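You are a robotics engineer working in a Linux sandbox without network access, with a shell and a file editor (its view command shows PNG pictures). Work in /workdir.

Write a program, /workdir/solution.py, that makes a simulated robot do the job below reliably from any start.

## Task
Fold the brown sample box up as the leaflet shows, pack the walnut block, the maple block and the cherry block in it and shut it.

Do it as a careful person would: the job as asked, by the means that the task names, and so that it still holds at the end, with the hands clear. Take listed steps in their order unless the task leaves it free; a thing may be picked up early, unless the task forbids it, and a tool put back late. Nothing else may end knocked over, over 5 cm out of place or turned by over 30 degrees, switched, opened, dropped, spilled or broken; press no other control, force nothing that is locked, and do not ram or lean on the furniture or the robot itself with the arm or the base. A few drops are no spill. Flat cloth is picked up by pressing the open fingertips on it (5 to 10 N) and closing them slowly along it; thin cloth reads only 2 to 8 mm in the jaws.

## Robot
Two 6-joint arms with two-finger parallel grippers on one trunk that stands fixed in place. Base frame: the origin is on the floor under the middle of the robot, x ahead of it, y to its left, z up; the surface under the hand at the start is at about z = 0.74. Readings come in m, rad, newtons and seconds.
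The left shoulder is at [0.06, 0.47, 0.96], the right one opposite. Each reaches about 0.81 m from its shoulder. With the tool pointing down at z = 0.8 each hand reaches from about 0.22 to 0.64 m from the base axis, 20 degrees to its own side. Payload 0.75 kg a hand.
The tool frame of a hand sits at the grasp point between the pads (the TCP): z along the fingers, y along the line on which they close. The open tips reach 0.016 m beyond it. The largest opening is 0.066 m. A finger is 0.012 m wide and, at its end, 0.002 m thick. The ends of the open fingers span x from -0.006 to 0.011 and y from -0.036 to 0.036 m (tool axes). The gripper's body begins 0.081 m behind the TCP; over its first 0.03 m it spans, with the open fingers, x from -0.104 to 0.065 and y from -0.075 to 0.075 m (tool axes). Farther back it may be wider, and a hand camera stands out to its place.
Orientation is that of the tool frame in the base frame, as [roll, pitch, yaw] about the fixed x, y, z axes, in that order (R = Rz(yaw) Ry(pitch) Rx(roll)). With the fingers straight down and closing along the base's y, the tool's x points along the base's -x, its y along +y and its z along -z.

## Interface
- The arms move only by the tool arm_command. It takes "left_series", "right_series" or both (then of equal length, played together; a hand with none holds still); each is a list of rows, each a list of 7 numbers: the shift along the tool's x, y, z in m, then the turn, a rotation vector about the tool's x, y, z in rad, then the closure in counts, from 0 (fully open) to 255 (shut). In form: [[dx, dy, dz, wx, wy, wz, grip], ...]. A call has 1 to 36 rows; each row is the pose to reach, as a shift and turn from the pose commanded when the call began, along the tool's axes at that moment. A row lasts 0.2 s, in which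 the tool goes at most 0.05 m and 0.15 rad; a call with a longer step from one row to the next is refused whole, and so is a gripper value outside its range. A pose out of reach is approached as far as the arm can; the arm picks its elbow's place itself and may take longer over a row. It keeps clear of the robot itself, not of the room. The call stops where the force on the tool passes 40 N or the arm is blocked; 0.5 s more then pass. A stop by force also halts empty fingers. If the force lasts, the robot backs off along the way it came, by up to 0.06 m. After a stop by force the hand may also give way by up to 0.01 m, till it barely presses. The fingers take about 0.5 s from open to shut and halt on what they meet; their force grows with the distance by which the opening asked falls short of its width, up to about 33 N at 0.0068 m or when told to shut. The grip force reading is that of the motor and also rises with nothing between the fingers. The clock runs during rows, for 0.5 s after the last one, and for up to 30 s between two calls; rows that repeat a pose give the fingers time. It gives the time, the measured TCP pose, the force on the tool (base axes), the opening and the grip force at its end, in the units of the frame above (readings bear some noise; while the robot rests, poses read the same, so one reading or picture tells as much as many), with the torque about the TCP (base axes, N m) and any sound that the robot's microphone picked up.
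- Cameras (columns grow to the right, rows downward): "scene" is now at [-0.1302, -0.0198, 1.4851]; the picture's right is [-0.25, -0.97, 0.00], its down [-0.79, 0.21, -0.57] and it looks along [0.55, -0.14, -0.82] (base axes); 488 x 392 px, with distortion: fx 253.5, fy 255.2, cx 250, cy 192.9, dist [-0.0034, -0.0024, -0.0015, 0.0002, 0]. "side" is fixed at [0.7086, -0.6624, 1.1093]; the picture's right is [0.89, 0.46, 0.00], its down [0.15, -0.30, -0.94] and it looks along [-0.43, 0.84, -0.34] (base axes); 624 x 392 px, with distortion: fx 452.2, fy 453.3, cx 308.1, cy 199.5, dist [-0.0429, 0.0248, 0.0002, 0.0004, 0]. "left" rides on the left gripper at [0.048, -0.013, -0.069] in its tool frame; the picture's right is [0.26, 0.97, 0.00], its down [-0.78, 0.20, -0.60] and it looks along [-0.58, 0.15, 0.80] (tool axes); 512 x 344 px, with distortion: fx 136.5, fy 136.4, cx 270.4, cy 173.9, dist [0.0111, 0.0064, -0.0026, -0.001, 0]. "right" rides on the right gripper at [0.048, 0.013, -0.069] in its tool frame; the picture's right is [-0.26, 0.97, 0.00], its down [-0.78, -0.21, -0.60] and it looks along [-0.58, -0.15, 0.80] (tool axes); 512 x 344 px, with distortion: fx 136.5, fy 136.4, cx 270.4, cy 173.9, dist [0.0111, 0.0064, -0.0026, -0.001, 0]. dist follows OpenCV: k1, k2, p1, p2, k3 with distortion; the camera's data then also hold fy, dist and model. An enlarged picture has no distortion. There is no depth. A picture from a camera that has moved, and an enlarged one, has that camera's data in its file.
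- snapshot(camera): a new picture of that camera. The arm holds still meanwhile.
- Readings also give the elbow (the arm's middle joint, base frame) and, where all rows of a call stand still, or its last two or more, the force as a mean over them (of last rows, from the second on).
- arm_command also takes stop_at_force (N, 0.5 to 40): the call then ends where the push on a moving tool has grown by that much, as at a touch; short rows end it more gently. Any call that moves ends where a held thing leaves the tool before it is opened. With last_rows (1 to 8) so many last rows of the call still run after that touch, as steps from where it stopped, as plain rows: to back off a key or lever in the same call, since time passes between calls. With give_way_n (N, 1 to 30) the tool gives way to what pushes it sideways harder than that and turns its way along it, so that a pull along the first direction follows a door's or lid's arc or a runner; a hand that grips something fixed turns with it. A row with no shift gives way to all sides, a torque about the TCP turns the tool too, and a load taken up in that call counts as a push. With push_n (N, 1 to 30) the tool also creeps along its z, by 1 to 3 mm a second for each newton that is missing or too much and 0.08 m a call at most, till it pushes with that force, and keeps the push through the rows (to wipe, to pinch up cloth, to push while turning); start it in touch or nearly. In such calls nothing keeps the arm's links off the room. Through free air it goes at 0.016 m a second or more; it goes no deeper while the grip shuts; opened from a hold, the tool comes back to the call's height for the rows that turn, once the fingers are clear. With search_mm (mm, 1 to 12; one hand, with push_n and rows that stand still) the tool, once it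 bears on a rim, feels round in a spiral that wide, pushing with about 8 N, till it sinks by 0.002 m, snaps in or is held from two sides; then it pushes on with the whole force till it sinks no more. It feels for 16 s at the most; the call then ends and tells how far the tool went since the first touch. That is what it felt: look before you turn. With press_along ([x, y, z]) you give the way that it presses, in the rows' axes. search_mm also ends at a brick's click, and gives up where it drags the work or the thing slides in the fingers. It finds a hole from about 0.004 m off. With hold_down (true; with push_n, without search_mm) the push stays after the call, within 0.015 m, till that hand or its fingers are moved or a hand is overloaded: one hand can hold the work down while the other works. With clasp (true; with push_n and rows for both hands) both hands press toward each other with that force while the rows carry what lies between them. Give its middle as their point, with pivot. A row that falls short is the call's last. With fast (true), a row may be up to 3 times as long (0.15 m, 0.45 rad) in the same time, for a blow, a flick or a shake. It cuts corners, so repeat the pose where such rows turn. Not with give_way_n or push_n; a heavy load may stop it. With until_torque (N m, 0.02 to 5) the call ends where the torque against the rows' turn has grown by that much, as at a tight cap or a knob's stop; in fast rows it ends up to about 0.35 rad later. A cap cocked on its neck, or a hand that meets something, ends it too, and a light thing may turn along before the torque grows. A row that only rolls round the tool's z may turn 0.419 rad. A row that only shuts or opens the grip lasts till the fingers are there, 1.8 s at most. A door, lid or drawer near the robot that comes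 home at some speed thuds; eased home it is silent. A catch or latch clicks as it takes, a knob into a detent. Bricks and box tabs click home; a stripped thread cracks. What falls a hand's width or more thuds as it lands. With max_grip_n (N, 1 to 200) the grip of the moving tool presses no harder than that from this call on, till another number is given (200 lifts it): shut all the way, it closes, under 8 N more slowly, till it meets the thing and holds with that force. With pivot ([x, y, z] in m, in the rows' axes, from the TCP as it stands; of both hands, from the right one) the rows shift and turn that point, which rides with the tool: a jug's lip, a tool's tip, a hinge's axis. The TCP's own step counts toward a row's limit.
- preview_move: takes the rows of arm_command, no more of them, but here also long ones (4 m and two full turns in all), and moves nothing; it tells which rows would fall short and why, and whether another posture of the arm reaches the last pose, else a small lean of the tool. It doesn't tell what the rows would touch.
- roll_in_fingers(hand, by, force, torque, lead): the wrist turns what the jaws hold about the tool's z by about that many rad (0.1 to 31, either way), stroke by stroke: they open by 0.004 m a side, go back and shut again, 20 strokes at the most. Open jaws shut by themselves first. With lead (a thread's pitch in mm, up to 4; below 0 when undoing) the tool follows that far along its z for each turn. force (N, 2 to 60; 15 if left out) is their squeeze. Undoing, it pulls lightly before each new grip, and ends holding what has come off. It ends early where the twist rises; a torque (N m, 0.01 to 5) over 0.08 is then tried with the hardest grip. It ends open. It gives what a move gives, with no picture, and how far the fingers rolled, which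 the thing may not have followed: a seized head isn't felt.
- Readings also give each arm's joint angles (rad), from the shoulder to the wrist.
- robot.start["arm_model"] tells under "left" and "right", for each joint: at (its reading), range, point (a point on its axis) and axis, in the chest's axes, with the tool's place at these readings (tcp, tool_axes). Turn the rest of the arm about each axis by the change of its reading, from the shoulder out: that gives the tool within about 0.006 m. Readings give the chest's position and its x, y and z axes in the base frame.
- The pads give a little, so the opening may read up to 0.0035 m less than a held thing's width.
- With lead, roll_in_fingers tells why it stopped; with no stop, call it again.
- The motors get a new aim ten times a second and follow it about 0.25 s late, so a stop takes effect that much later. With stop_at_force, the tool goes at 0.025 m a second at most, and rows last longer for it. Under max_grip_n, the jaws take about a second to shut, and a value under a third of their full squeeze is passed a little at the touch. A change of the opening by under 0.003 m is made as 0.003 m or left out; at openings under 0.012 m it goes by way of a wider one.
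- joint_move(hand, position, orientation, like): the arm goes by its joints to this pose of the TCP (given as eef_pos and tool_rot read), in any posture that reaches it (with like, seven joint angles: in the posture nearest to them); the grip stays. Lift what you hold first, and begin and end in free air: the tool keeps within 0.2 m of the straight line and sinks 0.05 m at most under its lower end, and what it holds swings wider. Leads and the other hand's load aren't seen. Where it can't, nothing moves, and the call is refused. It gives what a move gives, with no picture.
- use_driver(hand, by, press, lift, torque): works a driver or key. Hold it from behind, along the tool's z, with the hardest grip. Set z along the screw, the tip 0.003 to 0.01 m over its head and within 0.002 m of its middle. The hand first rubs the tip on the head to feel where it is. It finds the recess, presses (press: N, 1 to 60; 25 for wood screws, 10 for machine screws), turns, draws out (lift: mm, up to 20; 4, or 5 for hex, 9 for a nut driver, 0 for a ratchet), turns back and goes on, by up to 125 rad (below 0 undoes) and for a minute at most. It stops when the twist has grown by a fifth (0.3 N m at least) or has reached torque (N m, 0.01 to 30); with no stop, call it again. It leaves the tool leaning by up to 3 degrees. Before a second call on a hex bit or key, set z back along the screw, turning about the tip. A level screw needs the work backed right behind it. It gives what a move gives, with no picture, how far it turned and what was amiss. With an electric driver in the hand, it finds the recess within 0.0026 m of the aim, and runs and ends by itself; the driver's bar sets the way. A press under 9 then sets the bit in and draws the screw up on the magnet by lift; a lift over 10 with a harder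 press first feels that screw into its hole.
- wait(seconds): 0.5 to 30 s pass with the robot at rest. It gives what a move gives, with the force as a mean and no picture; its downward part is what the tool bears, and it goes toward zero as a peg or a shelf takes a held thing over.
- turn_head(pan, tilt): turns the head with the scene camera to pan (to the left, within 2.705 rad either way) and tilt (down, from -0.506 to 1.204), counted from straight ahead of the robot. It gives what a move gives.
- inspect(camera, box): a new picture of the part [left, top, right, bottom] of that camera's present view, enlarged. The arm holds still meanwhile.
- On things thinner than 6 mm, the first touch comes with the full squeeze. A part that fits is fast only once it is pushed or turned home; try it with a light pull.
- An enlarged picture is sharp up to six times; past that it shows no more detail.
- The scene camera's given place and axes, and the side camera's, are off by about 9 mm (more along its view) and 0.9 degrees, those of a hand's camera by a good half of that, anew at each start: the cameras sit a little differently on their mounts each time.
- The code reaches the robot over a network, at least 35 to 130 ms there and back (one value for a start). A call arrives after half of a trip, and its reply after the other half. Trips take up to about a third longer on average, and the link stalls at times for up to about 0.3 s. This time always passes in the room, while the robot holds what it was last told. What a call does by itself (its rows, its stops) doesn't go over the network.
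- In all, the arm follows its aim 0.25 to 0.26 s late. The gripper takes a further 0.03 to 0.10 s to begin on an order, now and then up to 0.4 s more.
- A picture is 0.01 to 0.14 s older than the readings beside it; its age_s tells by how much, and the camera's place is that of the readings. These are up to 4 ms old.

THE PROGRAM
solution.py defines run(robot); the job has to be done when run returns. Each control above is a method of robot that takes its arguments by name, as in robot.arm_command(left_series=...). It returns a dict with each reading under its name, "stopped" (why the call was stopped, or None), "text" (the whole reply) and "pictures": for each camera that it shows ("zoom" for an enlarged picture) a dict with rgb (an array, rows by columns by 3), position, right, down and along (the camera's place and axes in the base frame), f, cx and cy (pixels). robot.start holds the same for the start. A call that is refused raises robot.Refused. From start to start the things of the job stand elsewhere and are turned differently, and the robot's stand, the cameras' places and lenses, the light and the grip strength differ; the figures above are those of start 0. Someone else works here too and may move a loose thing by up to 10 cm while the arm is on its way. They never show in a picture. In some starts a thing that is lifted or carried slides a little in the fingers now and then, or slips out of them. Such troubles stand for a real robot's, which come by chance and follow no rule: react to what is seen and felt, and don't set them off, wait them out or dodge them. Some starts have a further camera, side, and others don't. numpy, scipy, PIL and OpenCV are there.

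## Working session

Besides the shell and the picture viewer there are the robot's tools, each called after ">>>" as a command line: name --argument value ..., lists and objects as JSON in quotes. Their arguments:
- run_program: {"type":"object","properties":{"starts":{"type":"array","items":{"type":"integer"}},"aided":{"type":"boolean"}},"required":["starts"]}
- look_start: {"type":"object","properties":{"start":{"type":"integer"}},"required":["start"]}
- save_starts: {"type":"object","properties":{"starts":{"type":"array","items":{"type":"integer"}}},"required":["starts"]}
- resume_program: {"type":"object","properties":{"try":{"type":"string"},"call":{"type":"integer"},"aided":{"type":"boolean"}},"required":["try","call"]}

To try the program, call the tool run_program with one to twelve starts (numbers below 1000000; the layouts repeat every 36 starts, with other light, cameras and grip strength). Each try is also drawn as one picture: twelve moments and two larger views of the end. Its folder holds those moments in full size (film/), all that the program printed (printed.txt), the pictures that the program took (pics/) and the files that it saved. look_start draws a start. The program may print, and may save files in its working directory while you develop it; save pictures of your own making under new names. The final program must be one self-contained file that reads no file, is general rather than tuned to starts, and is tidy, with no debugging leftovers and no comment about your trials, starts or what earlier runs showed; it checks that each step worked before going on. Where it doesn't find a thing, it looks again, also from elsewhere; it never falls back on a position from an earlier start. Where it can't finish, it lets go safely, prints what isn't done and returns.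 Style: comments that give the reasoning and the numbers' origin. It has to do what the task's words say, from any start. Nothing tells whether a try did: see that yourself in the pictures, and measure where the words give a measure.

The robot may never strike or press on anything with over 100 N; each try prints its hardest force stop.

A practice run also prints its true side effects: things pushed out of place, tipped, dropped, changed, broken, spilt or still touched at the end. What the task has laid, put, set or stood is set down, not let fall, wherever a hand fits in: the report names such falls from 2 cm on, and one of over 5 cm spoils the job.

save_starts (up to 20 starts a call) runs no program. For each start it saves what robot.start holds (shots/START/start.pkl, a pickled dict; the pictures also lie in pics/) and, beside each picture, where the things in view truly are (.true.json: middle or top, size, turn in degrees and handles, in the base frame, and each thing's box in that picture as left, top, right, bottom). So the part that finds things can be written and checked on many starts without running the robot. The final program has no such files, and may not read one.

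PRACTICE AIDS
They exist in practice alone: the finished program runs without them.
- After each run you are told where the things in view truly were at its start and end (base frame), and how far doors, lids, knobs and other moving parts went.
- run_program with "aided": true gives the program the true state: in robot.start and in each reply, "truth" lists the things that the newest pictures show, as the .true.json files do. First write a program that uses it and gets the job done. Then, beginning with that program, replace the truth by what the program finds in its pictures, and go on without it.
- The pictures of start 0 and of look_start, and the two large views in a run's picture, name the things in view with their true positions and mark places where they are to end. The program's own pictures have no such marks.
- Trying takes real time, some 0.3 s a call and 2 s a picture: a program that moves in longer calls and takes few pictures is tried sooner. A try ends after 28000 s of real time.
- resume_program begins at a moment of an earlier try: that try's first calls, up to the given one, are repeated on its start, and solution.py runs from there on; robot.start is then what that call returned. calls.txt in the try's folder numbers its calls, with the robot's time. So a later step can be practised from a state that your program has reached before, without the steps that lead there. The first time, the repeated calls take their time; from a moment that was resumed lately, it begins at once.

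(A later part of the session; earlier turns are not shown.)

>>> run_program --starts '[39,41,42,45,74,82,79,72]' --aided true

```text
start 39: the program ran to its end; ended at 1346 s after 603 calls; force stops 0; side effects: none; picture: runs/060_start39/film.png
truly, at the start (base frame, m): brown sample box middle [0.311, -0.057, 0.741], turned -2.0 degrees; walnut block middle [0.584, 0.267, 0.749], turned -34.0 degrees; brown sample box inside top [0.311, -0.055, 0.743], turned -2.0 degrees; maple block middle [0.503, 0.118, 0.749], turned 54.0 degrees; cherry block middle [0.529, -0.192, 0.749], turned -130.0 degrees; brown sample box right front ear middle [0.412, -0.167, 0.741], turned to -0.0 degrees (shut 90.0, open 0.0); brown sample box inner wall middle [0.306, -0.213, 0.741], turned to 0.0 degrees (shut 90.0, open 0.0); brown sample box wall top middle [0.307, -0.187, 0.741], turned to -0.0 degrees (shut 90.0, open 0.0); brown sample box front wall middle [0.308, -0.161, 0.741], turned to -0.0 degrees (shut 90.0, open 0.0); brown sample box right side middle [0.415, -0.06, 0.741], turned to 0.0 degrees (shut 90.0, open 0.0); brown sample box left front ear middle [0.204, -0.161, 0.741], turned to -0.0 degrees (shut 90.0, open 0.0); red wedge middle [0.472, 0.996, 0.787], turned -90.0 degrees; brown sample box left side middle [0.207, -0.054, 0.741], turned to 0.0 degrees (shut 90.0, open 0.0); brown sample box right back ear middle [0.418, 0.044, 0.741], turned to 0.0 degrees (shut 90.0, open 0.0); brown sample box back wall middle [0.314, 0.047, 0.741], turned to -0.0 degrees (shut 90.0, open 0.0); fittings stand middle [0.355, 1.03, 0.758], turned -90.0 degrees
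truly, at the end (base frame, m): brown sample box middle [0.39, -0.053, 0.741], turned -2.0 degrees; walnut block middle [0.393, 0.004, 0.752], turned 178.0 degrees; brown sample box inside top [0.39, -0.051, 0.743], turned -2.0 degrees; maple block middle [0.394, -0.035, 0.752], turned -4.0 degrees; cherry block middle [0.389, -0.085, 0.752], turned 178.0 degrees; brown sample box wall top middle [0.387, -0.131, 0.787], turned to 86.5 degrees (shut 90.0, open 0.0); brown sample box left front ear middle [0.335, -0.129, 0.763], turned to 89.6 degrees (shut 90.0, open 0.0); brown sample box front wall middle [0.387, -0.134, 0.764], turned to 89.4 degrees (shut 90.0, open 0.0); brown sample box inner wall middle [0.388, -0.127, 0.765], turned to 92.5 degrees (shut 90.0, open 0.0); brown sample box lid flap middle [0.388, -0.123, 0.766], turned to 86.3 degrees (shut 90.0, open 0.0); brown sample box right front ear middle [0.44, -0.133, 0.763], turned to 89.6 degrees (shut 90.0, open 0.0); brown sample box lid middle [0.39, -0.046, 0.785], turned to 93.3 degrees (shut 90.0, open 0.0); brown sample box left side middle [0.309, -0.05, 0.764], turned to 91.6 degrees (shut 90.0, open 0.0); brown sample box left lid wing middle [0.314, -0.046, 0.768], turned to 92.4 degrees (shut 90.0, open 0.0)
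truly, parts that move: brown sample box right front ear turns from 90 (shut) to 0 (open) degrees: -0 at the start, -26.6 to 160.6 on the way, 89.6 at the end; brown sample box inner wall turns from 90 (shut) to 0 (open) degrees: 0 at the start, 0 to 109.3 on the way, 92.5 at the end; brown sample box wall top turns from 90 (shut) to 0 (open) degrees: -0 at the start, -0 to 97.9 on the way, 86.5 at the end; brown sample box front wall turns from 90 (shut) to 0 (open) degrees: -0 at the start, -0 to 90.7 on the way, 89.4 at the end; brown sample box right side turns from 90 (shut) to 0 (open) degrees: 0 at the start, 0 to 145.5 on the way, 91.5 at the end; brown sample box left front ear turns from 90 (shut) to 0 (open) degrees: -0 at the start, -66 to 162.1 on the way, 89.6 at the end; brown sample box left side turns from 90 (shut) to 0 (open) degrees: 0 at the start, 0 to 156.7 on the way, 91.6 at the end; brown sample box right back ear turns from 90 (shut) to 0 (open) degrees: 0 at the start, -26.6 to 165.4 on the way, 92 at the end
real s 1159 calls 603

start 41: the program ran to its end; ended at 1271 s after 602 calls; force stops 0; side effects: none; picture: runs/060_start41/film.png
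truly, at the start (base frame, m): brown sample box middle [0.329, 0.026, 0.741], turned 23.0 degrees; walnut block middle [0.564, 0.159, 0.749], turned -75.0 degrees; brown sample box inside top [0.328, 0.028, 0.743], turned 23.0 degrees; maple block middle [0.552, 0.032, 0.749], turned -17.0 degrees; cherry block middle [0.608, -0.079, 0.749], turned -91.0 degrees; brown sample box right back ear middle [0.383, 0.163, 0.741], turned to 0.0 degrees (shut 90.0, open 0.0); brown sample box right lid wing middle [0.333, 0.253, 0.741], turned to 0.0 degrees (shut 90.0, open 0.0); brown sample box left front ear middle [0.276, -0.113, 0.741], turned to -0.0 degrees (shut 90.0, open 0.0); brown sample box back wall middle [0.288, 0.122, 0.741], turned to -0.0 degrees (shut 90.0, open 0.0); brown sample box lid middle [0.248, 0.213, 0.741], turned to -0.0 degrees (shut 90.0, open 0.0); brown sample box left side middle [0.234, -0.015, 0.741], turned to 0.0 degrees (shut 90.0, open 0.0); brown sample box front wall middle [0.371, -0.069, 0.741], turned to -0.0 degrees (shut 90.0, open 0.0); brown sample box wall top middle [0.381, -0.093, 0.741], turned to -0.0 degrees (shut 90.0, open 0.0); brown sample box right side middle [0.425, 0.068, 0.741], turned to 0.0 degrees (shut 90.0, open 0.0); brown sample box inner wall middle [0.391, -0.117, 0.741], turned to 0.0 degrees (shut 90.0, open 0.0); brown sample box lid flap middle [0.211, 0.299, 0.741], turned to 0.0 degrees (shut 90.0, open 0.0)
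truly, at the end (base frame, m): brown sample box middle [0.395, -0.041, 0.741], turned 0.0 degrees; walnut block middle [0.394, 0.016, 0.752], turned -1.0 degrees; brown sample box inside top [0.395, -0.039, 0.743], turned 0.0 degrees; maple block middle [0.397, -0.028, 0.752], turned 0.0 degrees; cherry block middle [0.397, -0.074, 0.752], turned 179.0 degrees; brown sample box wall top middle [0.395, -0.119, 0.787], turned to 87.7 degrees (shut 90.0, open 0.0); brown sample box left front ear middle [0.343, -0.119, 0.763], turned to 89.6 degrees (shut 90.0, open 0.0); brown sample box front wall middle [0.395, -0.123, 0.764], turned to 89.4 degrees (shut 90.0, open 0.0); brown sample box inner wall middle [0.395, -0.115, 0.765], turned to 91.3 degrees (shut 90.0, open 0.0); brown sample box lid flap middle [0.395, -0.111, 0.767], turned to 86.4 degrees (shut 90.0, open 0.0); brown sample box right front ear middle [0.447, -0.119, 0.763], turned to 89.6 degrees (shut 90.0, open 0.0); brown sample box lid middle [0.395, -0.034, 0.786], turned to 93.3 degrees (shut 90.0, open 0.0); brown sample box left side middle [0.314, -0.04, 0.764], turned to 91.7 degrees (shut 90.0, open 0.0); brown sample box left lid wing middle [0.321, -0.036, 0.768], turned to 98.7 degrees (shut 90.0, open 0.0); brown sample box left back ear middle [0.34, 0.037, 0.763], turned to 90.7 degrees (shut 90.0, open 0.0); brown sample box back wall middle [0.396, 0.042, 0.764], turned to 87.4 degrees (shut 90.0, open 0.0)
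truly, parts that move: brown sample box right back ear turns from 90 (shut) to 0 (open) degrees: 0 at the start, -27 to 164.2 on the way, 92 at the end; brown sample box right lid wing turns from 90 (shut) to 0 (open) degrees: 0 at the start, 0 to 172 on the way, 101.6 at the end; brown sample box left front ear turns from 90 (shut) to 0 (open) degrees: -0 at the start, -43.8 to 161.6 on the way, 89.6 at the end; brown sample box back wall turns from 90 (shut) to 0 (open) degrees: -0 at the start, -1.5 to 90.6 on the way, 87.4 at the end; brown sample box lid turns from 90 (shut) to 0 (open) degrees: -0 at the start, -0.6 to 93.3 on the way, 93.3 at the end; brown sample box left side turns from 90 (shut) to 0 (open) degrees: 0 at the start, 0 to 150.2 on the way, 91.7 at the end; brown sample box front wall turns from 90 (shut) to 0 (open) degrees: -0 at the start, -0 to 90.6 on the way, 89.4 at the end; brown sample box wall top turns from 90 (shut) to 0 (open) degrees: -0 at the start, -0 to 98 on the way, 87.7 at the end
real s 1102 calls 602

start 42: the program ran to its end; ended at 1316 s after 598 calls; force stops 0; side effects: none; picture: runs/060_start42/film.png
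truly, at the start (base frame, m): brown sample box middle [0.304, 0.015, 0.741], turned -20.0 degrees; walnut block middle [0.526, 0.192, 0.749], turned 70.0 degrees; brown sample box inside top [0.305, 0.017, 0.743], turned -20.0 degrees; maple block middle [0.524, 0.056, 0.749], turned -168.0 degrees; cherry block middle [0.576, -0.135, 0.749], turned -18.0 degrees; brown sample box right front ear middle [0.366, -0.12, 0.741], turned to -0.0 degrees (shut 90.0, open 0.0); brown sample box wall top middle [0.26, -0.107, 0.741], turned to -0.0 degrees (shut 90.0, open 0.0); brown sample box inner wall middle [0.251, -0.131, 0.741], turned to 0.0 degrees (shut 90.0, open 0.0); brown sample box front wall middle [0.269, -0.083, 0.741], turned to -0.0 degrees (shut 90.0, open 0.0); brown sample box right side middle [0.402, -0.02, 0.741], turned to 0.0 degrees (shut 90.0, open 0.0); brown sample box left front ear middle [0.17, -0.05, 0.741], turned to -0.0 degrees (shut 90.0, open 0.0); brown sample box lid middle [0.373, 0.206, 0.741], turned to 0.0 degrees (shut 90.0, open 0.0); brown sample box left lid wing middle [0.286, 0.241, 0.741], turned to 0.0 degrees (shut 90.0, open 0.0); brown sample box lid flap middle [0.405, 0.295, 0.741], turned to 0.0 degrees (shut 90.0, open 0.0); brown sample box left side middle [0.206, 0.051, 0.741], turned to 0.0 degrees (shut 90.0, open 0.0); brown sample box back wall middle [0.34, 0.113, 0.741], turned to -0.0 degrees (shut 90.0, open 0.0)
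truly, at the end (base frame, m): brown sample box middle [0.391, -0.047, 0.741], turned -1.0 degrees; walnut block middle [0.395, 0.011, 0.752], turned -1.0 degrees; brown sample box inside top [0.391, -0.045, 0.743], turned -1.0 degrees; maple block middle [0.393, -0.034, 0.752], turned -1.0 degrees; cherry block middle [0.389, -0.08, 0.752], turned 179.0 degrees; brown sample box wall top middle [0.39, -0.126, 0.787], turned to 85.4 degrees (shut 90.0, open 0.0); brown sample box left front ear middle [0.337, -0.125, 0.763], turned to 89.6 degrees (shut 90.0, open 0.0); brown sample box front wall middle [0.389, -0.129, 0.764], turned to 89.4 degrees (shut 90.0, open 0.0); brown sample box inner wall middle [0.39, -0.122, 0.765], turned to 93.7 degrees (shut 90.0, open 0.0); brown sample box lid flap middle [0.39, -0.117, 0.766], turned to 86.0 degrees (shut 90.0, open 0.0); brown sample box right front ear middle [0.442, -0.126, 0.764], turned to 89.6 degrees (shut 90.0, open 0.0); brown sample box lid middle [0.391, -0.04, 0.785], turned to 93.7 degrees (shut 90.0, open 0.0); brown sample box left side middle [0.31, -0.046, 0.764], turned to 91.7 degrees (shut 90.0, open 0.0); brown sample box left lid wing middle [0.316, -0.041, 0.768], turned to 97.2 degrees (shut 90.0, open 0.0); brown sample box left back ear middle [0.337, 0.032, 0.763], turned to 90.3 degrees (shut 90.0, open 0.0); brown sample box back wall middle [0.392, 0.036, 0.764], turned to 87.4 degrees (shut 90.0, open 0.0)
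truly, parts that move: brown sample box right front ear turns from 90 (shut) to 0 (open) degrees: -0 at the start, -23.9 to 162.9 on the way, 89.6 at the end; brown sample box wall top turns from 90 (shut) to 0 (open) degrees: -0 at the start, -0 to 97.5 on the way, 85.4 at the end; brown sample box inner wall turns from 90 (shut) to 0 (open) degrees: 0 at the start, 0 to 110.3 on the way, 93.7 at the end; brown sample box front wall turns from 90 (shut) to 0 (open) degrees: -0 at the start, -0 to 90.6 on the way, 89.4 at the end; brown sample box right side turns from 90 (shut) to 0 (open) degrees: 0 at the start, 0 to 144.5 on the way, 90.7 at the end; brown sample box left front ear turns from 90 (shut) to 0 (open) degrees: -0 at the start, -69.5 to 161 on the way, 89.6 at the end; brown sample box lid turns from 90 (shut) to 0 (open) degrees: 0 at the start, -0.5 to 93.7 on the way, 93.7 at the end; brown sample box left lid wing turns from 90 (shut) to 0 (open) degrees: 0 at the start, 0 to 164.9 on the way, 97.2 at the end
real s 1109 calls 598

start 45: the program ran to its end; ended at 1266 s after 579 calls; force stops 0; side effects: none; picture: runs/060_start45/film.png
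truly, at the start (base frame, m): brown sample box middle [0.314, 0.177, 0.741], turned 17.0 degrees; walnut block middle [0.529, 0.312, 0.749], turned 109.0 degrees; brown sample box inside top [0.314, 0.178, 0.743], turned 17.0 degrees; maple block middle [0.514, 0.168, 0.749], turned -90.0 degrees; cherry block middle [0.512, -0.016, 0.749], turned 89.0 degrees; brown sample box right back ear middle [0.384, 0.306, 0.741], turned to 0.0 degrees (shut 90.0, open 0.0); brown sample box left front ear middle [0.245, 0.044, 0.741], turned to -0.0 degrees (shut 90.0, open 0.0); brown sample box right lid wing middle [0.345, 0.401, 0.741], turned to 0.0 degrees (shut 90.0, open 0.0); brown sample box inner wall middle [0.359, 0.028, 0.741], turned to 0.0 degrees (shut 90.0, open 0.0); brown sample box wall top middle [0.352, 0.052, 0.741], turned to -0.0 degrees (shut 90.0, open 0.0); brown sample box front wall middle [0.344, 0.077, 0.741], turned to -0.0 degrees (shut 90.0, open 0.0); brown sample box back wall middle [0.284, 0.277, 0.741], turned to -0.0 degrees (shut 90.0, open 0.0); brown sample box lid middle [0.255, 0.371, 0.741], turned to 0.0 degrees (shut 90.0, open 0.0); brown sample box right side middle [0.414, 0.207, 0.741], turned to 0.0 degrees (shut 90.0, open 0.0); brown sample box left side middle [0.214, 0.147, 0.741], turned to 0.0 degrees (shut 90.0, open 0.0); brown sample box lid flap middle [0.228, 0.462, 0.741], turned to 0.0 degrees (shut 90.0, open 0.0)
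truly, at the end (base frame, m): brown sample box middle [0.384, -0.045, 0.741], turned -1.0 degrees; walnut block middle [0.386, 0.013, 0.752], turned -1.0 degrees; brown sample box inside top [0.384, -0.043, 0.743], turned -1.0 degrees; maple block middle [0.386, -0.03, 0.752], turned -2.0 degrees; cherry block middle [0.383, -0.076, 0.752], turned 178.0 degrees; brown sample box wall top middle [0.382, -0.123, 0.787], turned to 87.6 degrees (shut 90.0, open 0.0); brown sample box left front ear middle [0.329, -0.122, 0.763], turned to 89.6 degrees (shut 90.0, open 0.0); brown sample box front wall middle [0.382, -0.126, 0.764], turned to 89.4 degrees (shut 90.0, open 0.0); brown sample box inner wall middle [0.382, -0.119, 0.765], turned to 91.5 degrees (shut 90.0, open 0.0); brown sample box lid flap middle [0.382, -0.115, 0.766], turned to 86.1 degrees (shut 90.0, open 0.0); brown sample box right front ear middle [0.434, -0.124, 0.763], turned to 89.6 degrees (shut 90.0, open 0.0); brown sample box lid middle [0.384, -0.038, 0.785], turned to 93.6 degrees (shut 90.0, open 0.0); brown sample box left side middle [0.303, -0.043, 0.764], turned to 91.7 degrees (shut 90.0, open 0.0); brown sample box left lid wing middle [0.308, -0.038, 0.768], turned to 94.1 degrees (shut 90.0, open 0.0); brown sample box left back ear middle [0.33, 0.035, 0.763], turned to 90.6 degrees (shut 90.0, open 0.0); brown sample box back wall middle [0.386, 0.038, 0.764], turned to 87.4 degrees (shut 90.0, open 0.0)
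truly, parts that move: brown sample box right back ear turns from 90 (shut) to 0 (open) degrees: 0 at the start, -27.9 to 161 on the way, 90.6 at the end; brown sample box left front ear turns from 90 (shut) to 0 (open) degrees: -0 at the start, -66.9 to 162.5 on the way, 89.6 at the end; brown sample box right lid wing turns from 90 (shut) to 0 (open) degrees: 0 at the start, 0 to 172 on the way, 101.7 at the end; brown sample box inner wall turns from 90 (shut) to 0 (open) degrees: 0 at the start, 0 to 109.8 on the way, 91.5 at the end; brown sample box wall top turns from 90 (shut) to 0 (open) degrees: -0 at the start, -0 to 97.8 on the way, 87.6 at the end; brown sample box front wall turns from 90 (shut) to 0 (open) degrees: -0 at the start, -0 to 90.7 on the way, 89.4 at the end; brown sample box back wall turns from 90 (shut) to 0 (open) degrees: -0 at the start, -1.6 to 90.6 on the way, 87.4 at the end; brown sample box lid turns from 90 (shut) to 0 (open) degrees: 0 at the start, -0.6 to 93.6 on the way, 93.6 at the end
real s 1096 calls 579

start 74: the program ran to its end; ended at 1342 s after 615 calls; force stops 0; side effects: none; picture: runs/060_start74/film.png
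truly, at the start (base frame, m): brown sample box middle [0.291, 0.064, 0.741], turned -10.0 degrees; walnut block middle [0.483, 0.154, 0.749], turned 69.0 degrees; brown sample box inside top [0.291, 0.066, 0.743], turned -10.0 degrees; maple block middle [0.591, 0.263, 0.749], turned -83.0 degrees; cherry block middle [0.485, -0.045, 0.749], turned 130.0 degrees; brown sample box right front ear middle [0.374, -0.059, 0.741], turned to -0.0 degrees (shut 90.0, open 0.0); brown sample box wall top middle [0.268, -0.064, 0.741], turned to -0.0 degrees (shut 90.0, open 0.0); brown sample box front wall middle [0.272, -0.038, 0.741], turned to -0.0 degrees (shut 90.0, open 0.0); brown sample box inner wall middle [0.263, -0.089, 0.741], turned to 0.0 degrees (shut 90.0, open 0.0); brown sample box right side middle [0.394, 0.046, 0.741], turned to 0.0 degrees (shut 90.0, open 0.0); brown sample box left front ear middle [0.17, -0.022, 0.741], turned to -0.0 degrees (shut 90.0, open 0.0); brown sample box lid middle [0.327, 0.264, 0.741], turned to 0.0 degrees (shut 90.0, open 0.0); brown sample box back wall middle [0.31, 0.167, 0.741], turned to -0.0 degrees (shut 90.0, open 0.0); brown sample box right lid wing middle [0.421, 0.25, 0.741], turned to 0.0 degrees (shut 90.0, open 0.0); brown sample box left lid wing middle [0.235, 0.284, 0.741], turned to 0.0 degrees (shut 90.0, open 0.0); brown sample box lid flap middle [0.344, 0.357, 0.741], turned to 0.0 degrees (shut 90.0, open 0.0)
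truly, at the end (base frame, m): brown sample box middle [0.389, -0.044, 0.741], turned 0.0 degrees; walnut block middle [0.389, 0.012, 0.752], turned -1.0 degrees; brown sample box inside top [0.389, -0.042, 0.743], turned 0.0 degrees; maple block middle [0.39, -0.031, 0.752], turned 180.0 degrees; cherry block middle [0.39, -0.078, 0.752], turned -1.0 degrees; brown sample box wall top middle [0.388, -0.123, 0.787], turned to 90.0 degrees (shut 90.0, open 0.0); brown sample box left front ear middle [0.336, -0.122, 0.763], turned to 89.6 degrees (shut 90.0, open 0.0); brown sample box front wall middle [0.388, -0.126, 0.764], turned to 89.4 degrees (shut 90.0, open 0.0); brown sample box inner wall middle [0.388, -0.119, 0.764], turned to 89.1 degrees (shut 90.0, open 0.0); brown sample box lid flap middle [0.388, -0.114, 0.765], turned to 85.7 degrees (shut 90.0, open 0.0); brown sample box right front ear middle [0.441, -0.123, 0.763], turned to 89.6 degrees (shut 90.0, open 0.0); brown sample box lid middle [0.389, -0.037, 0.785], turned to 94.0 degrees (shut 90.0, open 0.0); brown sample box left side middle [0.308, -0.044, 0.764], turned to 91.7 degrees (shut 90.0, open 0.0); brown sample box left lid wing middle [0.313, -0.039, 0.767], turned to 95.7 degrees (shut 90.0, open 0.0); brown sample box left back ear middle [0.334, 0.034, 0.763], turned to 91.3 degrees (shut 90.0, open 0.0); brown sample box back wall middle [0.389, 0.039, 0.764], turned to 87.4 degrees (shut 90.0, open 0.0)
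truly, parts that move: brown sample box right front ear turns from 90 (shut) to 0 (open) degrees: -0 at the start, -70.6 to 161.6 on the way, 89.6 at the end; brown sample box wall top turns from 90 (shut) to 0 (open) degrees: -0 at the start, -0 to 98 on the way, 90 at the end; brown sample box front wall turns from 90 (shut) to 0 (open) degrees: -0 at the start, -0 to 90.7 on the way, 89.4 at the end; brown sample box inner wall turns from 90 (shut) to 0 (open) degrees: 0 at the start, 0 to 109.2 on the way, 89.1 at the end; brown sample box right side turns from 90 (shut) to 0 (open) degrees: 0 at the start, 0 to 158.2 on the way, 91.7 at the end; brown sample box left front ear turns from 90 (shut) to 0 (open) degrees: -0 at the start, -48.6 to 164.9 on the way, 89.6 at the end; brown sample box lid turns from 90 (shut) to 0 (open) degrees: 0 at the start, -0.6 to 94 on the way, 94 at the end; brown sample box back wall turns from 90 (shut) to 0 (open) degrees: -0 at the start, -1.6 to 90.6 on the way, 87.4 at the end
real s 1144 calls 615

start 82: the program ran to its end; ended at 1270 s after 590 calls; force stops 0; side effects: none; picture: runs/060_start82/film.png
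truly, at the start (base frame, m): brown sample box middle [0.298, 0.119, 0.741], turned 10.0 degrees; walnut block middle [0.491, 0.189, 0.749], turned 42.0 degrees; brown sample box inside top [0.297, 0.12, 0.743], turned 10.0 degrees; maple block middle [0.522, 0.017, 0.749], turned 81.0 degrees; cherry block middle [0.469, -0.121, 0.749], turned 111.0 degrees; brown sample box inner wall middle [0.325, -0.035, 0.741], turned to 0.0 degrees (shut 90.0, open 0.0); brown sample box wall top middle [0.321, -0.01, 0.741], turned to -0.0 degrees (shut 90.0, open 0.0); brown sample box front wall middle [0.316, 0.016, 0.741], turned to -0.0 degrees (shut 90.0, open 0.0); brown sample box left front ear middle [0.214, -0.005, 0.741], turned to -0.0 degrees (shut 90.0, open 0.0); brown sample box right back ear middle [0.381, 0.239, 0.741], turned to 0.0 degrees (shut 90.0, open 0.0); brown sample box right front ear middle [0.419, 0.032, 0.741], turned to -0.0 degrees (shut 90.0, open 0.0); brown sample box back wall middle [0.279, 0.221, 0.741], turned to -0.0 degrees (shut 90.0, open 0.0); brown sample box right side middle [0.4, 0.137, 0.741], turned to 0.0 degrees (shut 90.0, open 0.0); brown sample box right lid wing middle [0.354, 0.338, 0.741], turned to 0.0 degrees (shut 90.0, open 0.0); brown sample box lid middle [0.261, 0.319, 0.741], turned to 0.0 degrees (shut 90.0, open 0.0); brown sample box left back ear middle [0.177, 0.202, 0.741], turned to 0.0 degrees (shut 90.0, open 0.0)
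truly, at the end (base frame, m): brown sample box middle [0.391, -0.047, 0.741], turned -1.0 degrees; walnut block middle [0.391, 0.012, 0.752], turned 179.0 degrees; brown sample box inside top [0.391, -0.045, 0.743], turned -1.0 degrees; maple block middle [0.392, -0.031, 0.752], turned -4.0 degrees; cherry block middle [0.391, -0.079, 0.752], turned -2.0 degrees; brown sample box wall top middle [0.389, -0.125, 0.787], turned to 87.6 degrees (shut 90.0, open 0.0); brown sample box left front ear middle [0.337, -0.124, 0.763], turned to 89.6 degrees (shut 90.0, open 0.0); brown sample box front wall middle [0.389, -0.129, 0.764], turned to 89.4 degrees (shut 90.0, open 0.0); brown sample box inner wall middle [0.389, -0.122, 0.765], turned to 91.5 degrees (shut 90.0, open 0.0); brown sample box lid flap middle [0.389, -0.117, 0.764], turned to 85.3 degrees (shut 90.0, open 0.0); brown sample box right front ear middle [0.442, -0.126, 0.763], turned to 89.6 degrees (shut 90.0, open 0.0); brown sample box lid middle [0.391, -0.04, 0.784], turned to 94.3 degrees (shut 90.0, open 0.0); brown sample box left side middle [0.31, -0.045, 0.764], turned to 91.7 degrees (shut 90.0, open 0.0); brown sample box left lid wing middle [0.316, -0.041, 0.767], turned to 96.1 degrees (shut 90.0, open 0.0); brown sample box left back ear middle [0.337, 0.033, 0.763], turned to 90.0 degrees (shut 90.0, open 0.0); brown sample box back wall middle [0.393, 0.036, 0.764], turned to 87.4 degrees (shut 90.0, open 0.0)
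truly, parts that move: brown sample box inner wall turns from 90 (shut) to 0 (open) degrees: 0 at the start, 0 to 109.5 on the way, 91.5 at the end; brown sample box wall top turns from 90 (shut) to 0 (open) degrees: -0 at the start, -0 to 97.7 on the way, 87.6 at the end; brown sample box front wall turns from 90 (shut) to 0 (open) degrees: -0 at the start, -0 to 90.6 on the way, 89.4 at the end; brown sample box left front ear turns from 90 (shut) to 0 (open) degrees: -0 at the start, -68.2 to 162.5 on the way, 89.6 at the end; brown sample box right back ear turns from 90 (shut) to 0 (open) degrees: 0 at the start, -27.9 to 159.1 on the way, 89.6 at the end; brown sample box right front ear turns from 90 (shut) to 0 (open) degrees: -0 at the start, -27.9 to 161.1 on the way, 89.6 at the end; brown sample box back wall turns from 90 (shut) to 0 (open) degrees: -0 at the start, -1.6 to 90.5 on the way, 87.4 at the end; brown sample box right side turns from 90 (shut) to 0 (open) degrees: 0 at the start, 0 to 146.4 on the way, 91.6 at the end
real s 1096 calls 590

start 79: the program ran to its end; ended at 1374 s after 623 calls; force stops 0; side effects: none; picture: runs/060_start79/film.png
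truly, at the start (base frame, m): brown sample box middle [0.33, 0.088, 0.741], turned 9.0 degrees; walnut block middle [0.491, 0.333, 0.749], turned -2.0 degrees; brown sample box inside top [0.329, 0.09, 0.743], turned 9.0 degrees; maple block middle [0.527, 0.207, 0.749], turned -79.0 degrees; cherry block middle [0.539, 0.008, 0.749], turned -150.0 degrees; brown sample box front wall middle [0.346, -0.015, 0.741], turned to -0.0 degrees (shut 90.0, open 0.0); brown sample box wall top middle [0.35, -0.04, 0.741], turned to -0.0 degrees (shut 90.0, open 0.0); brown sample box inner wall middle [0.355, -0.065, 0.741], turned to 0.0 degrees (shut 90.0, open 0.0); brown sample box right lid wing middle [0.39, 0.307, 0.741], turned to 0.0 degrees (shut 90.0, open 0.0); brown sample box lid middle [0.297, 0.289, 0.741], turned to 0.0 degrees (shut 90.0, open 0.0); brown sample box right front ear middle [0.449, -0.001, 0.741], turned to -0.0 degrees (shut 90.0, open 0.0); brown sample box right back ear middle [0.416, 0.207, 0.741], turned to 0.0 degrees (shut 90.0, open 0.0); brown sample box back wall middle [0.313, 0.191, 0.741], turned to -0.0 degrees (shut 90.0, open 0.0); brown sample box left front ear middle [0.244, -0.034, 0.741], turned to -0.0 degrees (shut 90.0, open 0.0); brown sample box right side middle [0.433, 0.105, 0.741], turned to 0.0 degrees (shut 90.0, open 0.0); brown sample box left side middle [0.227, 0.072, 0.741], turned to 0.0 degrees (shut 90.0, open 0.0)
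truly, at the end (base frame, m): brown sample box middle [0.386, -0.05, 0.741], turned -1.0 degrees; walnut block middle [0.388, 0.006, 0.752], turned -2.0 degrees; brown sample box inside top [0.386, -0.049, 0.743], turned -1.0 degrees; maple block middle [0.39, -0.035, 0.752], turned -4.0 degrees; cherry block middle [0.386, -0.083, 0.752], turned 178.0 degrees; brown sample box wall top middle [0.384, -0.129, 0.787], turned to 86.5 degrees (shut 90.0, open 0.0); brown sample box left front ear middle [0.332, -0.127, 0.763], turned to 89.6 degrees (shut 90.0, open 0.0); brown sample box front wall middle [0.384, -0.132, 0.764], turned to 89.4 degrees (shut 90.0, open 0.0); brown sample box inner wall middle [0.384, -0.125, 0.765], turned to 92.6 degrees (shut 90.0, open 0.0); brown sample box lid flap middle [0.385, -0.121, 0.765], turned to 85.9 degrees (shut 90.0, open 0.0); brown sample box right front ear middle [0.437, -0.13, 0.763], turned to 89.6 degrees (shut 90.0, open 0.0); brown sample box lid middle [0.386, -0.043, 0.785], turned to 93.7 degrees (shut 90.0, open 0.0); brown sample box left side middle [0.305, -0.048, 0.764], turned to 91.5 degrees (shut 90.0, open 0.0); brown sample box left lid wing middle [0.313, -0.044, 0.768], turned to 102.6 degrees (shut 90.0, open 0.0); brown sample box left back ear middle [0.333, 0.029, 0.763], turned to 91.3 degrees (shut 90.0, open 0.0)
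truly, parts that move: brown sample box front wall turns from 90 (shut) to 0 (open) degrees: -0 at the start, -0 to 90.7 on the way, 89.4 at the end; brown sample box wall top turns from 90 (shut) to 0 (open) degrees: -0 at the start, -0 to 98 on the way, 86.5 at the end; brown sample box inner wall turns from 90 (shut) to 0 (open) degrees: 0 at the start, -0.1 to 108.1 on the way, 92.6 at the end; brown sample box right lid wing turns from 90 (shut) to 0 (open) degrees: 0 at the start, 0 to 172 on the way, 101.7 at the end; brown sample box lid turns from 90 (shut) to 0 (open) degrees: 0 at the start, -0.6 to 93.7 on the way, 93.7 at the end; brown sample box right front ear turns from 90 (shut) to 0 (open) degrees: -0 at the start, -22.9 to 164.6 on the way, 89.6 at the end; brown sample box right back ear turns from 90 (shut) to 0 (open) degrees: 0 at the start, -22.9 to 161.2 on the way, 91.2 at the end; brown sample box back wall turns from 90 (shut) to 0 (open) degrees: -0 at the start, -1.6 to 90.6 on the way, 87.4 at the end
real s 1172 calls 623

start 72: the program ran to its end; ended at 1207 s after 558 calls; force stops 0; side effects: none; picture: runs/060_start72/film.png
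truly, at the start (base frame, m): brown sample box middle [0.28, 0.019, 0.741], turned -29.0 degrees; walnut block middle [0.555, 0.149, 0.749], turned -113.0 degrees; brown sample box inside top [0.28, 0.021, 0.743], turned -29.0 degrees; maple block middle [0.445, -0.095, 0.749], turned -111.0 degrees; cherry block middle [0.454, -0.217, 0.749], turned -141.0 degrees; brown sample box right lid wing middle [0.461, 0.155, 0.741], turned to 0.0 degrees (shut 90.0, open 0.0); brown sample box back wall middle [0.33, 0.11, 0.741], turned to -0.0 degrees (shut 90.0, open 0.0); brown sample box right back ear middle [0.421, 0.06, 0.741], turned to 0.0 degrees (shut 90.0, open 0.0); brown sample box lid middle [0.377, 0.197, 0.741], turned to 0.0 degrees (shut 90.0, open 0.0); brown sample box lid flap middle [0.423, 0.28, 0.741], turned to 0.0 degrees (shut 90.0, open 0.0); brown sample box left lid wing middle [0.296, 0.245, 0.741], turned to 0.0 degrees (shut 90.0, open 0.0); brown sample box right side middle [0.371, -0.031, 0.741], turned to 0.0 degrees (shut 90.0, open 0.0); brown sample box left back ear middle [0.238, 0.16, 0.741], turned to 0.0 degrees (shut 90.0, open 0.0); brown sample box right front ear middle [0.319, -0.125, 0.741], turned to -0.0 degrees (shut 90.0, open 0.0); brown sample box left side middle [0.188, 0.069, 0.741], turned to 0.0 degrees (shut 90.0, open 0.0); brown sample box front wall middle [0.229, -0.072, 0.741], turned to -0.0 degrees (shut 90.0, open 0.0)
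truly, at the end (base frame, m): brown sample box middle [0.395, -0.038, 0.741], turned 0.0 degrees; walnut block middle [0.396, 0.016, 0.752], turned 180.0 degrees; brown sample box inside top [0.395, -0.036, 0.743], turned 0.0 degrees; maple block middle [0.398, -0.025, 0.752], turned 180.0 degrees; cherry block middle [0.396, -0.071, 0.752], turned 179.0 degrees; brown sample box wall top middle [0.395, -0.116, 0.787], turned to 86.1 degrees (shut 90.0, open 0.0); brown sample box front wall middle [0.395, -0.12, 0.764], turned to 89.4 degrees (shut 90.0, open 0.0); brown sample box inner wall middle [0.395, -0.112, 0.765], turned to 93.0 degrees (shut 90.0, open 0.0); brown sample box lid flap middle [0.395, -0.108, 0.763], turned to 85.3 degrees (shut 90.0, open 0.0); brown sample box right front ear middle [0.448, -0.116, 0.764], turned to 89.6 degrees (shut 90.0, open 0.0); brown sample box left side middle [0.314, -0.038, 0.764], turned to 91.1 degrees (shut 90.0, open 0.0); brown sample box lid middle [0.395, -0.031, 0.784], turned to 94.3 degrees (shut 90.0, open 0.0); brown sample box left lid wing middle [0.319, -0.033, 0.767], turned to 93.8 degrees (shut 90.0, open 0.0); brown sample box left back ear middle [0.339, 0.04, 0.763], turned to 91.6 degrees (shut 90.0, open 0.0); brown sample box back wall middle [0.395, 0.045, 0.764], turned to 87.5 degrees (shut 90.0, open 0.0)
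truly, parts that move: brown sample box right lid wing turns from 90 (shut) to 0 (open) degrees: 0 at the start, 0 to 166.9 on the way, 98.2 at the end; brown sample box back wall turns from 90 (shut) to 0 (open) degrees: -0 at the start, -2.7 to 90.7 on the way, 87.5 at the end; brown sample box right back ear turns from 90 (shut) to 0 (open) degrees: 0 at the start, -25 to 164.6 on the way, 91.8 at the end; brown sample box lid turns from 90 (shut) to 0 (open) degrees: 0 at the start, -0.6 to 94.3 on the way, 94.3 at the end; brown sample box lid flap turns from 90 (shut) to 0 (open) degrees: 0 at the start, 0 to 131.7 on the way, 85.3 at the end; brown sample box left lid wing turns from 90 (shut) to 0 (open) degrees: 0 at the start, 0 to 159.6 on the way, 93.8 at the end; brown sample box right side turns from 90 (shut) to 0 (open) degrees: 0 at the start, 0 to 145 on the way, 90.9 at the end; brown sample box left back ear turns from 90 (shut) to 0 (open) degrees: 0 at the start, -62.1 to 161.5 on the way, 91.6 at the end
real s 1050 calls 558
```

```bash
cd /workdir; for d in runs/060_*; do echo "#### $d"; grep -n "setback\|Traceback\|Trouble\|NOT FOUND\|  ! " $d/out.txt | cut -c1-170; done
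```

```text
#### runs/060_start39
42:    look 322 seat_tabs NOT FOUND moved 0 err 0.8 -0.9 -0.2 fw=87/31 wt=90/1 iw=90/1 cpu 0.2
43:    look 328 seat_tabs NOT FOUND moved 0 err -0.2 0.1 -0.2 fw=87/31 wt=90/1 iw=90/1 cpu 0.2
46:  ! 361 front_roll ['heard: click, click']
#### runs/060_start41
45:  ! 343 front_roll ['heard: click, click']
#### runs/060_start42
10:  ! 70 clear_table ['stopped in row 5 (left hand): the held thing left the tool; the commanded pose is now the measured one']
11:setback: stopped in row 5 (left hand): the held thing left the tool; the commanded pose is now the measured one
49:  ! 352 front_roll ['heard: click, click']
80:setback: the maple block is not in the fingers
#### runs/060_start45
42:  ! 328 front_roll ['heard: click, click']
#### runs/060_start72
41:  ! 316 front_roll ['heard: click, click']
#### runs/060_start74
8:setback: the walnut block is not in the fingers
50:  ! 363 front_roll ['heard: click, click']
#### runs/060_start79
8:setback: the cherry block is not in the fingers
50:  ! 355 front_roll ['heard: click, click']
#### runs/060_start82
45:  ! 338 front_roll ['heard: click, click']
```

View /workdir/runs/060_start39/film.png

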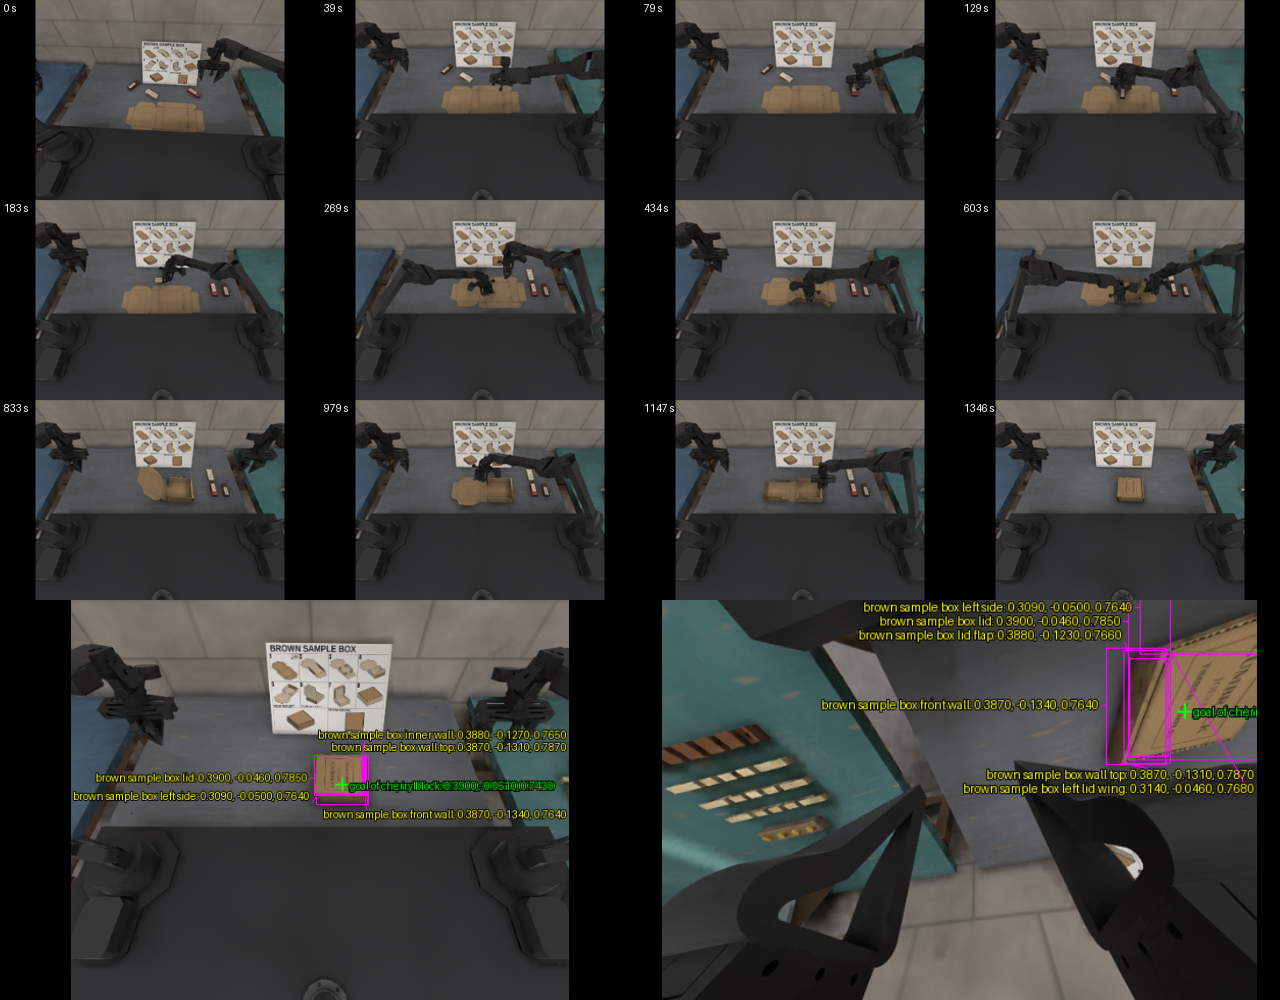

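```bash
cd /workdir && cat src/a_core.py src/b_box.py src/c_vision.py src/d_job.py > solution.py && python3 -c "import solution" && python3 dev/unused.py solution.py; awk 'length>120' solution.py | wc -l; wc -l solution.py; grep -n "open(\|pickle\|truth" solution.py; cp solution.py dev/final_061.py; tail -5 solution.py | cat -A | tail -4
```

```text
unused def run
long lines []
0
2029 solution.py
                print(f"Stopped: {trouble}. Not done: {', '.join(words for words, _ in steps)}.")$
                return$
            print("setback:", trouble)$
    print("The box is folded, packed and shut.")$
```

>>> run_program --starts '[12,13,14,15,16,17,18,19,20,21]'

```text
start 12: the program ran to its end; ended at 1268 s after 584 calls; force stops 0; side effects: none; picture: runs/061_start12/film.png
truly, at the start (base frame, m): brown sample box middle [0.337, -0.103, 0.741], turned 22.0 degrees; walnut block middle [0.582, 0.23, 0.749], turned -76.0 degrees; brown sample box inside top [0.336, -0.101, 0.743], turned 22.0 degrees; maple block middle [0.425, 0.097, 0.749], turned 142.0 degrees; cherry block middle [0.563, -0.098, 0.749], turned -3.0 degrees; brown sample box right lid wing middle [0.346, 0.124, 0.741], turned to 0.0 degrees (shut 90.0, open 0.0); brown sample box lid middle [0.26, 0.085, 0.741], turned to -0.0 degrees (shut 90.0, open 0.0); brown sample box right back ear middle [0.394, 0.033, 0.741], turned to 0.0 degrees (shut 90.0, open 0.0); brown sample box back wall middle [0.297, -0.006, 0.741], turned to -0.0 degrees (shut 90.0, open 0.0); brown sample box front wall middle [0.376, -0.199, 0.741], turned to -0.0 degrees (shut 90.0, open 0.0); brown sample box wall top middle [0.386, -0.223, 0.741], turned to -0.0 degrees (shut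 90.0, open 0.0); brown sample box lid flap middle [0.224, 0.173, 0.741], turned to 0.0 degrees (shut 90.0, open 0.0); brown sample box inner wall middle [0.396, -0.247, 0.741], turned to 0.0 degrees (shut 90.0, open 0.0); brown sample box left front ear middle [0.281, -0.241, 0.741], turned to -0.0 degrees (shut 90.0, open 0.0); brown sample box right front ear middle [0.474, -0.162, 0.741], turned to -0.0 degrees (shut 90.0, open 0.0); brown sample box left lid wing middle [0.171, 0.052, 0.741], turned to 0.0 degrees (shut 90.0, open 0.0)
truly, at the end (base frame, m): brown sample box middle [0.392, -0.045, 0.741], turned -1.0 degrees; walnut block middle [0.391, 0.011, 0.752], turned -2.0 degrees; brown sample box inside top [0.392, -0.043, 0.743], turned -1.0 degrees; maple block middle [0.393, -0.03, 0.752], turned -2.0 degrees; cherry block middle [0.389, -0.078, 0.752], turned 179.0 degrees; brown sample box wall top middle [0.39, -0.123, 0.787], turned to 86.5 degrees (shut 90.0, open 0.0); brown sample box left front ear middle [0.337, -0.122, 0.763], turned to 89.6 degrees (shut 90.0, open 0.0); brown sample box front wall middle [0.389, -0.126, 0.764], turned to 89.4 degrees (shut 90.0, open 0.0); brown sample box inner wall middle [0.39, -0.119, 0.765], turned to 92.6 degrees (shut 90.0, open 0.0); brown sample box lid flap middle [0.39, -0.115, 0.765], turned to 86.0 degrees (shut 90.0, open 0.0); brown sample box right front ear middle [0.442, -0.124, 0.763], turned to 89.6 degrees (shut 90.0, open 0.0); brown sample box lid middle [0.392, -0.038, 0.785], turned to 93.7 degrees (shut 90.0, open 0.0); brown sample box left side middle [0.311, -0.042, 0.764], turned to 91.7 degrees (shut 90.0, open 0.0); brown sample box left lid wing middle [0.318, -0.038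, 0.768], turned to 100.5 degrees (shut 90.0, open 0.0); brown sample box left back ear middle [0.338, 0.035, 0.763], turned to 90.9 degrees (shut 90.0, open 0.0); brown sample box back wall middle [0.394, 0.038, 0.764], turned to 87.5 degrees (shut 90.0, open 0.0)
truly, parts that move: brown sample box right lid wing turns from 90 (shut) to 0 (open) degrees: 0 at the start, 0 to 172 on the way, 101.6 at the end; brown sample box lid turns from 90 (shut) to 0 (open) degrees: -0 at the start, -0.6 to 93.7 on the way, 93.7 at the end; brown sample box right back ear turns from 90 (shut) to 0 (open) degrees: 0 at the start, -24.5 to 164.1 on the way, 92.3 at the end; brown sample box back wall turns from 90 (shut) to 0 (open) degrees: -0 at the start, -1.5 to 90.6 on the way, 87.5 at the end; brown sample box front wall turns from 90 (shut) to 0 (open) degrees: -0 at the start, -0 to 90.7 on the way, 89.4 at the end; brown sample box wall top turns from 90 (shut) to 0 (open) degrees: -0 at the start, -0 to 97.8 on the way, 86.5 at the end; brown sample box lid flap turns from 90 (shut) to 0 (open) degrees: 0 at the start, 0 to 133.7 on the way, 86 at the end; brown sample box inner wall turns from 90 (shut) to 0 (open) degrees: 0 at the start, 0 to 109.5 on the way, 92.6 at the end
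The box is folded, packed and shut.

start 13: the program ran to its end; ended at 1321 s after 605 calls; force stops 0; side effects: none; picture: runs/061_start13/film.png
truly, at the start (base frame, m): brown sample box middle [0.307, -0.005, 0.741], turned 22.0 degrees; walnut block middle [0.542, 0.291, 0.749], turned 129.0 degrees; brown sample box inside top [0.306, -0.003, 0.743], turned 22.0 degrees; maple block middle [0.521, 0.082, 0.749], turned 120.0 degrees; cherry block middle [0.574, -0.085, 0.749], turned 90.0 degrees; brown sample box right lid wing middle [0.319, 0.222, 0.741], turned to 0.0 degrees (shut 90.0, open 0.0); brown sample box right back ear middle [0.365, 0.13, 0.741], turned to 0.0 degrees (shut 90.0, open 0.0); brown sample box lid middle [0.232, 0.184, 0.741], turned to 0.0 degrees (shut 90.0, open 0.0); brown sample box left front ear middle [0.249, -0.142, 0.741], turned to -0.0 degrees (shut 90.0, open 0.0); brown sample box back wall middle [0.268, 0.092, 0.741], turned to -0.0 degrees (shut 90.0, open 0.0); brown sample box lid flap middle [0.197, 0.272, 0.741], turned to 0.0 degrees (shut 90.0, open 0.0); brown sample box front wall middle [0.345, -0.102, 0.741], turned to -0.0 degrees (shut 90.0, open 0.0); brown sample box right side middle [0.404, 0.034, 0.741], turned to 0.0 degrees (shut 90.0, open 0.0); brown sample box left side middle [0.21, -0.043, 0.741], turned to 0.0 degrees (shut 90.0, open 0.0); brown sample box wall top middle [0.355, -0.126, 0.741], turned to -0.0 degrees (shut 90.0, open 0.0); brown sample box inner wall middle [0.364, -0.15, 0.741], turned to 0.0 degrees (shut 90.0, open 0.0)
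truly, at the end (base frame, m): brown sample box middle [0.395, -0.047, 0.741], turned -1.0 degrees; walnut block middle [0.395, 0.01, 0.752], turned -2.0 degrees; brown sample box inside top [0.395, -0.045, 0.743], turned -1.0 degrees; maple block middle [0.396, -0.032, 0.752], turned 178.0 degrees; cherry block middle [0.397, -0.079, 0.752], turned -1.0 degrees; brown sample box wall top middle [0.394, -0.125, 0.787], turned to 87.1 degrees (shut 90.0, open 0.0); brown sample box left front ear middle [0.342, -0.125, 0.763], turned to 89.6 degrees (shut 90.0, open 0.0); brown sample box front wall middle [0.394, -0.129, 0.764], turned to 89.4 degrees (shut 90.0, open 0.0); brown sample box inner wall middle [0.394, -0.122, 0.765], turned to 92.0 degrees (shut 90.0, open 0.0); brown sample box lid flap middle [0.394, -0.117, 0.767], turned to 86.3 degrees (shut 90.0, open 0.0); brown sample box right front ear middle [0.446, -0.126, 0.763], turned to 89.6 degrees (shut 90.0, open 0.0); brown sample box lid middle [0.395, -0.04, 0.786], turned to 93.3 degrees (shut 90.0, open 0.0); brown sample box left side middle [0.314, -0.046, 0.764], turned to 91.7 degrees (shut 90.0, open 0.0); brown sample box left lid wing middle [0.319, -0.041, 0.768], turned to 93.6 degrees (shut 90.0, open 0.0); brown sample box left back ear middle [0.341, 0.032, 0.763], turned to 91.3 degrees (shut 90.0, open 0.0); brown sample box back wall middle [0.396, 0.036, 0.764], turned to 87.3 degrees (shut 90.0, open 0.0)
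truly, parts that move: brown sample box right lid wing turns from 90 (shut) to 0 (open) degrees: 0 at the start, 0 to 172 on the way, 101.7 at the end; brown sample box right back ear turns from 90 (shut) to 0 (open) degrees: 0 at the start, -27.9 to 159.8 on the way, 90.5 at the end; brown sample box lid turns from 90 (shut) to 0 (open) degrees: 0 at the start, -0.7 to 93.3 on the way, 93.3 at the end; brown sample box left front ear turns from 90 (shut) to 0 (open) degrees: -0 at the start, -55.9 to 162.4 on the way, 89.6 at the end; brown sample box back wall turns from 90 (shut) to 0 (open) degrees: -0 at the start, -1.6 to 90.6 on the way, 87.3 at the end; brown sample box lid flap turns from 90 (shut) to 0 (open) degrees: 0 at the start, 0 to 129 on the way, 86.3 at the end; brown sample box front wall turns from 90 (shut) to 0 (open) degrees: -0 at the start, -0 to 90.7 on the way, 89.4 at the end; brown sample box right side turns from 90 (shut) to 0 (open) degrees: 0 at the start, 0 to 146.5 on the way, 91.6 at the end
setback: stopped in row 6 (right hand): the held thing left the tool; the commanded pose is now the measured one
The box is folded, packed and shut.

start 14: the program ran to its end; ended at 1297 s after 586 calls; force stops 0; side effects: none; picture: runs/061_start14/film.png
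truly, at the start (base frame, m): brown sample box middle [0.276, 0.172, 0.741], turned 7.0 degrees; walnut block middle [0.478, 0.277, 0.749], turned 155.0 degrees; brown sample box inside top [0.276, 0.173, 0.743], turned 7.0 degrees; maple block middle [0.525, 0.126, 0.749], turned 135.0 degrees; cherry block middle [0.495, -0.031, 0.749], turned 129.0 degrees; brown sample box inner wall middle [0.295, 0.017, 0.741], turned to 0.0 degrees (shut 90.0, open 0.0); brown sample box wall top middle [0.292, 0.042, 0.741], turned to -0.0 degrees (shut 90.0, open 0.0); brown sample box front wall middle [0.288, 0.068, 0.741], turned to -0.0 degrees (shut 90.0, open 0.0); brown sample box left front ear middle [0.185, 0.053, 0.741], turned to -0.0 degrees (shut 90.0, open 0.0); brown sample box right front ear middle [0.392, 0.078, 0.741], turned to -0.0 degrees (shut 90.0, open 0.0); brown sample box left side middle [0.173, 0.159, 0.741], turned to 0.0 degrees (shut 90.0, open 0.0); brown sample box right side middle [0.379, 0.184, 0.741], turned to 0.0 degrees (shut 90.0, open 0.0); brown sample box right back ear middle [0.367, 0.287, 0.741], turned to 0.0 degrees (shut 90.0, open 0.0); brown sample box right lid wing middle [0.345, 0.388, 0.741], turned to 0.0 degrees (shut 90.0, open 0.0); brown sample box back wall middle [0.263, 0.275, 0.741], turned to -0.0 degrees (shut 90.0, open 0.0); brown sample box lid middle [0.252, 0.373, 0.741], turned to 0.0 degrees (shut 90.0, open 0.0)
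truly, at the end (base frame, m): brown sample box middle [0.397, -0.045, 0.741], turned -1.0 degrees; walnut block middle [0.396, 0.012, 0.752], turned -2.0 degrees; brown sample box inside top [0.397, -0.043, 0.743], turned -1.0 degrees; maple block middle [0.401, -0.028, 0.752], turned -5.0 degrees; cherry block middle [0.396, -0.077, 0.752], turned 180.0 degrees; brown sample box wall top middle [0.396, -0.124, 0.787], turned to 85.8 degrees (shut 90.0, open 0.0); brown sample box left front ear middle [0.344, -0.123, 0.763], turned to 89.6 degrees (shut 90.0, open 0.0); brown sample box front wall middle [0.396, -0.127, 0.764], turned to 89.4 degrees (shut 90.0, open 0.0); brown sample box inner wall middle [0.396, -0.12, 0.765], turned to 93.3 degrees (shut 90.0, open 0.0); brown sample box lid flap middle [0.396, -0.115, 0.764], turned to 85.4 degrees (shut 90.0, open 0.0); brown sample box right front ear middle [0.448, -0.124, 0.763], turned to 89.6 degrees (shut 90.0, open 0.0); brown sample box lid middle [0.397, -0.038, 0.784], turned to 94.3 degrees (shut 90.0, open 0.0); brown sample box left side middle [0.316, -0.044, 0.764], turned to 91.6 degrees (shut 90.0, open 0.0); brown sample box left lid wing middle [0.321, -0.04, 0.767], turned to 95.1 degrees (shut 90.0, open 0.0); brown sample box left back ear middle [0.342, 0.033, 0.763], turned to 90.9 degrees (shut 90.0, open 0.0); brown sample box back wall middle [0.398, 0.037, 0.764], turned to 87.5 degrees (shut 90.0, open 0.0)
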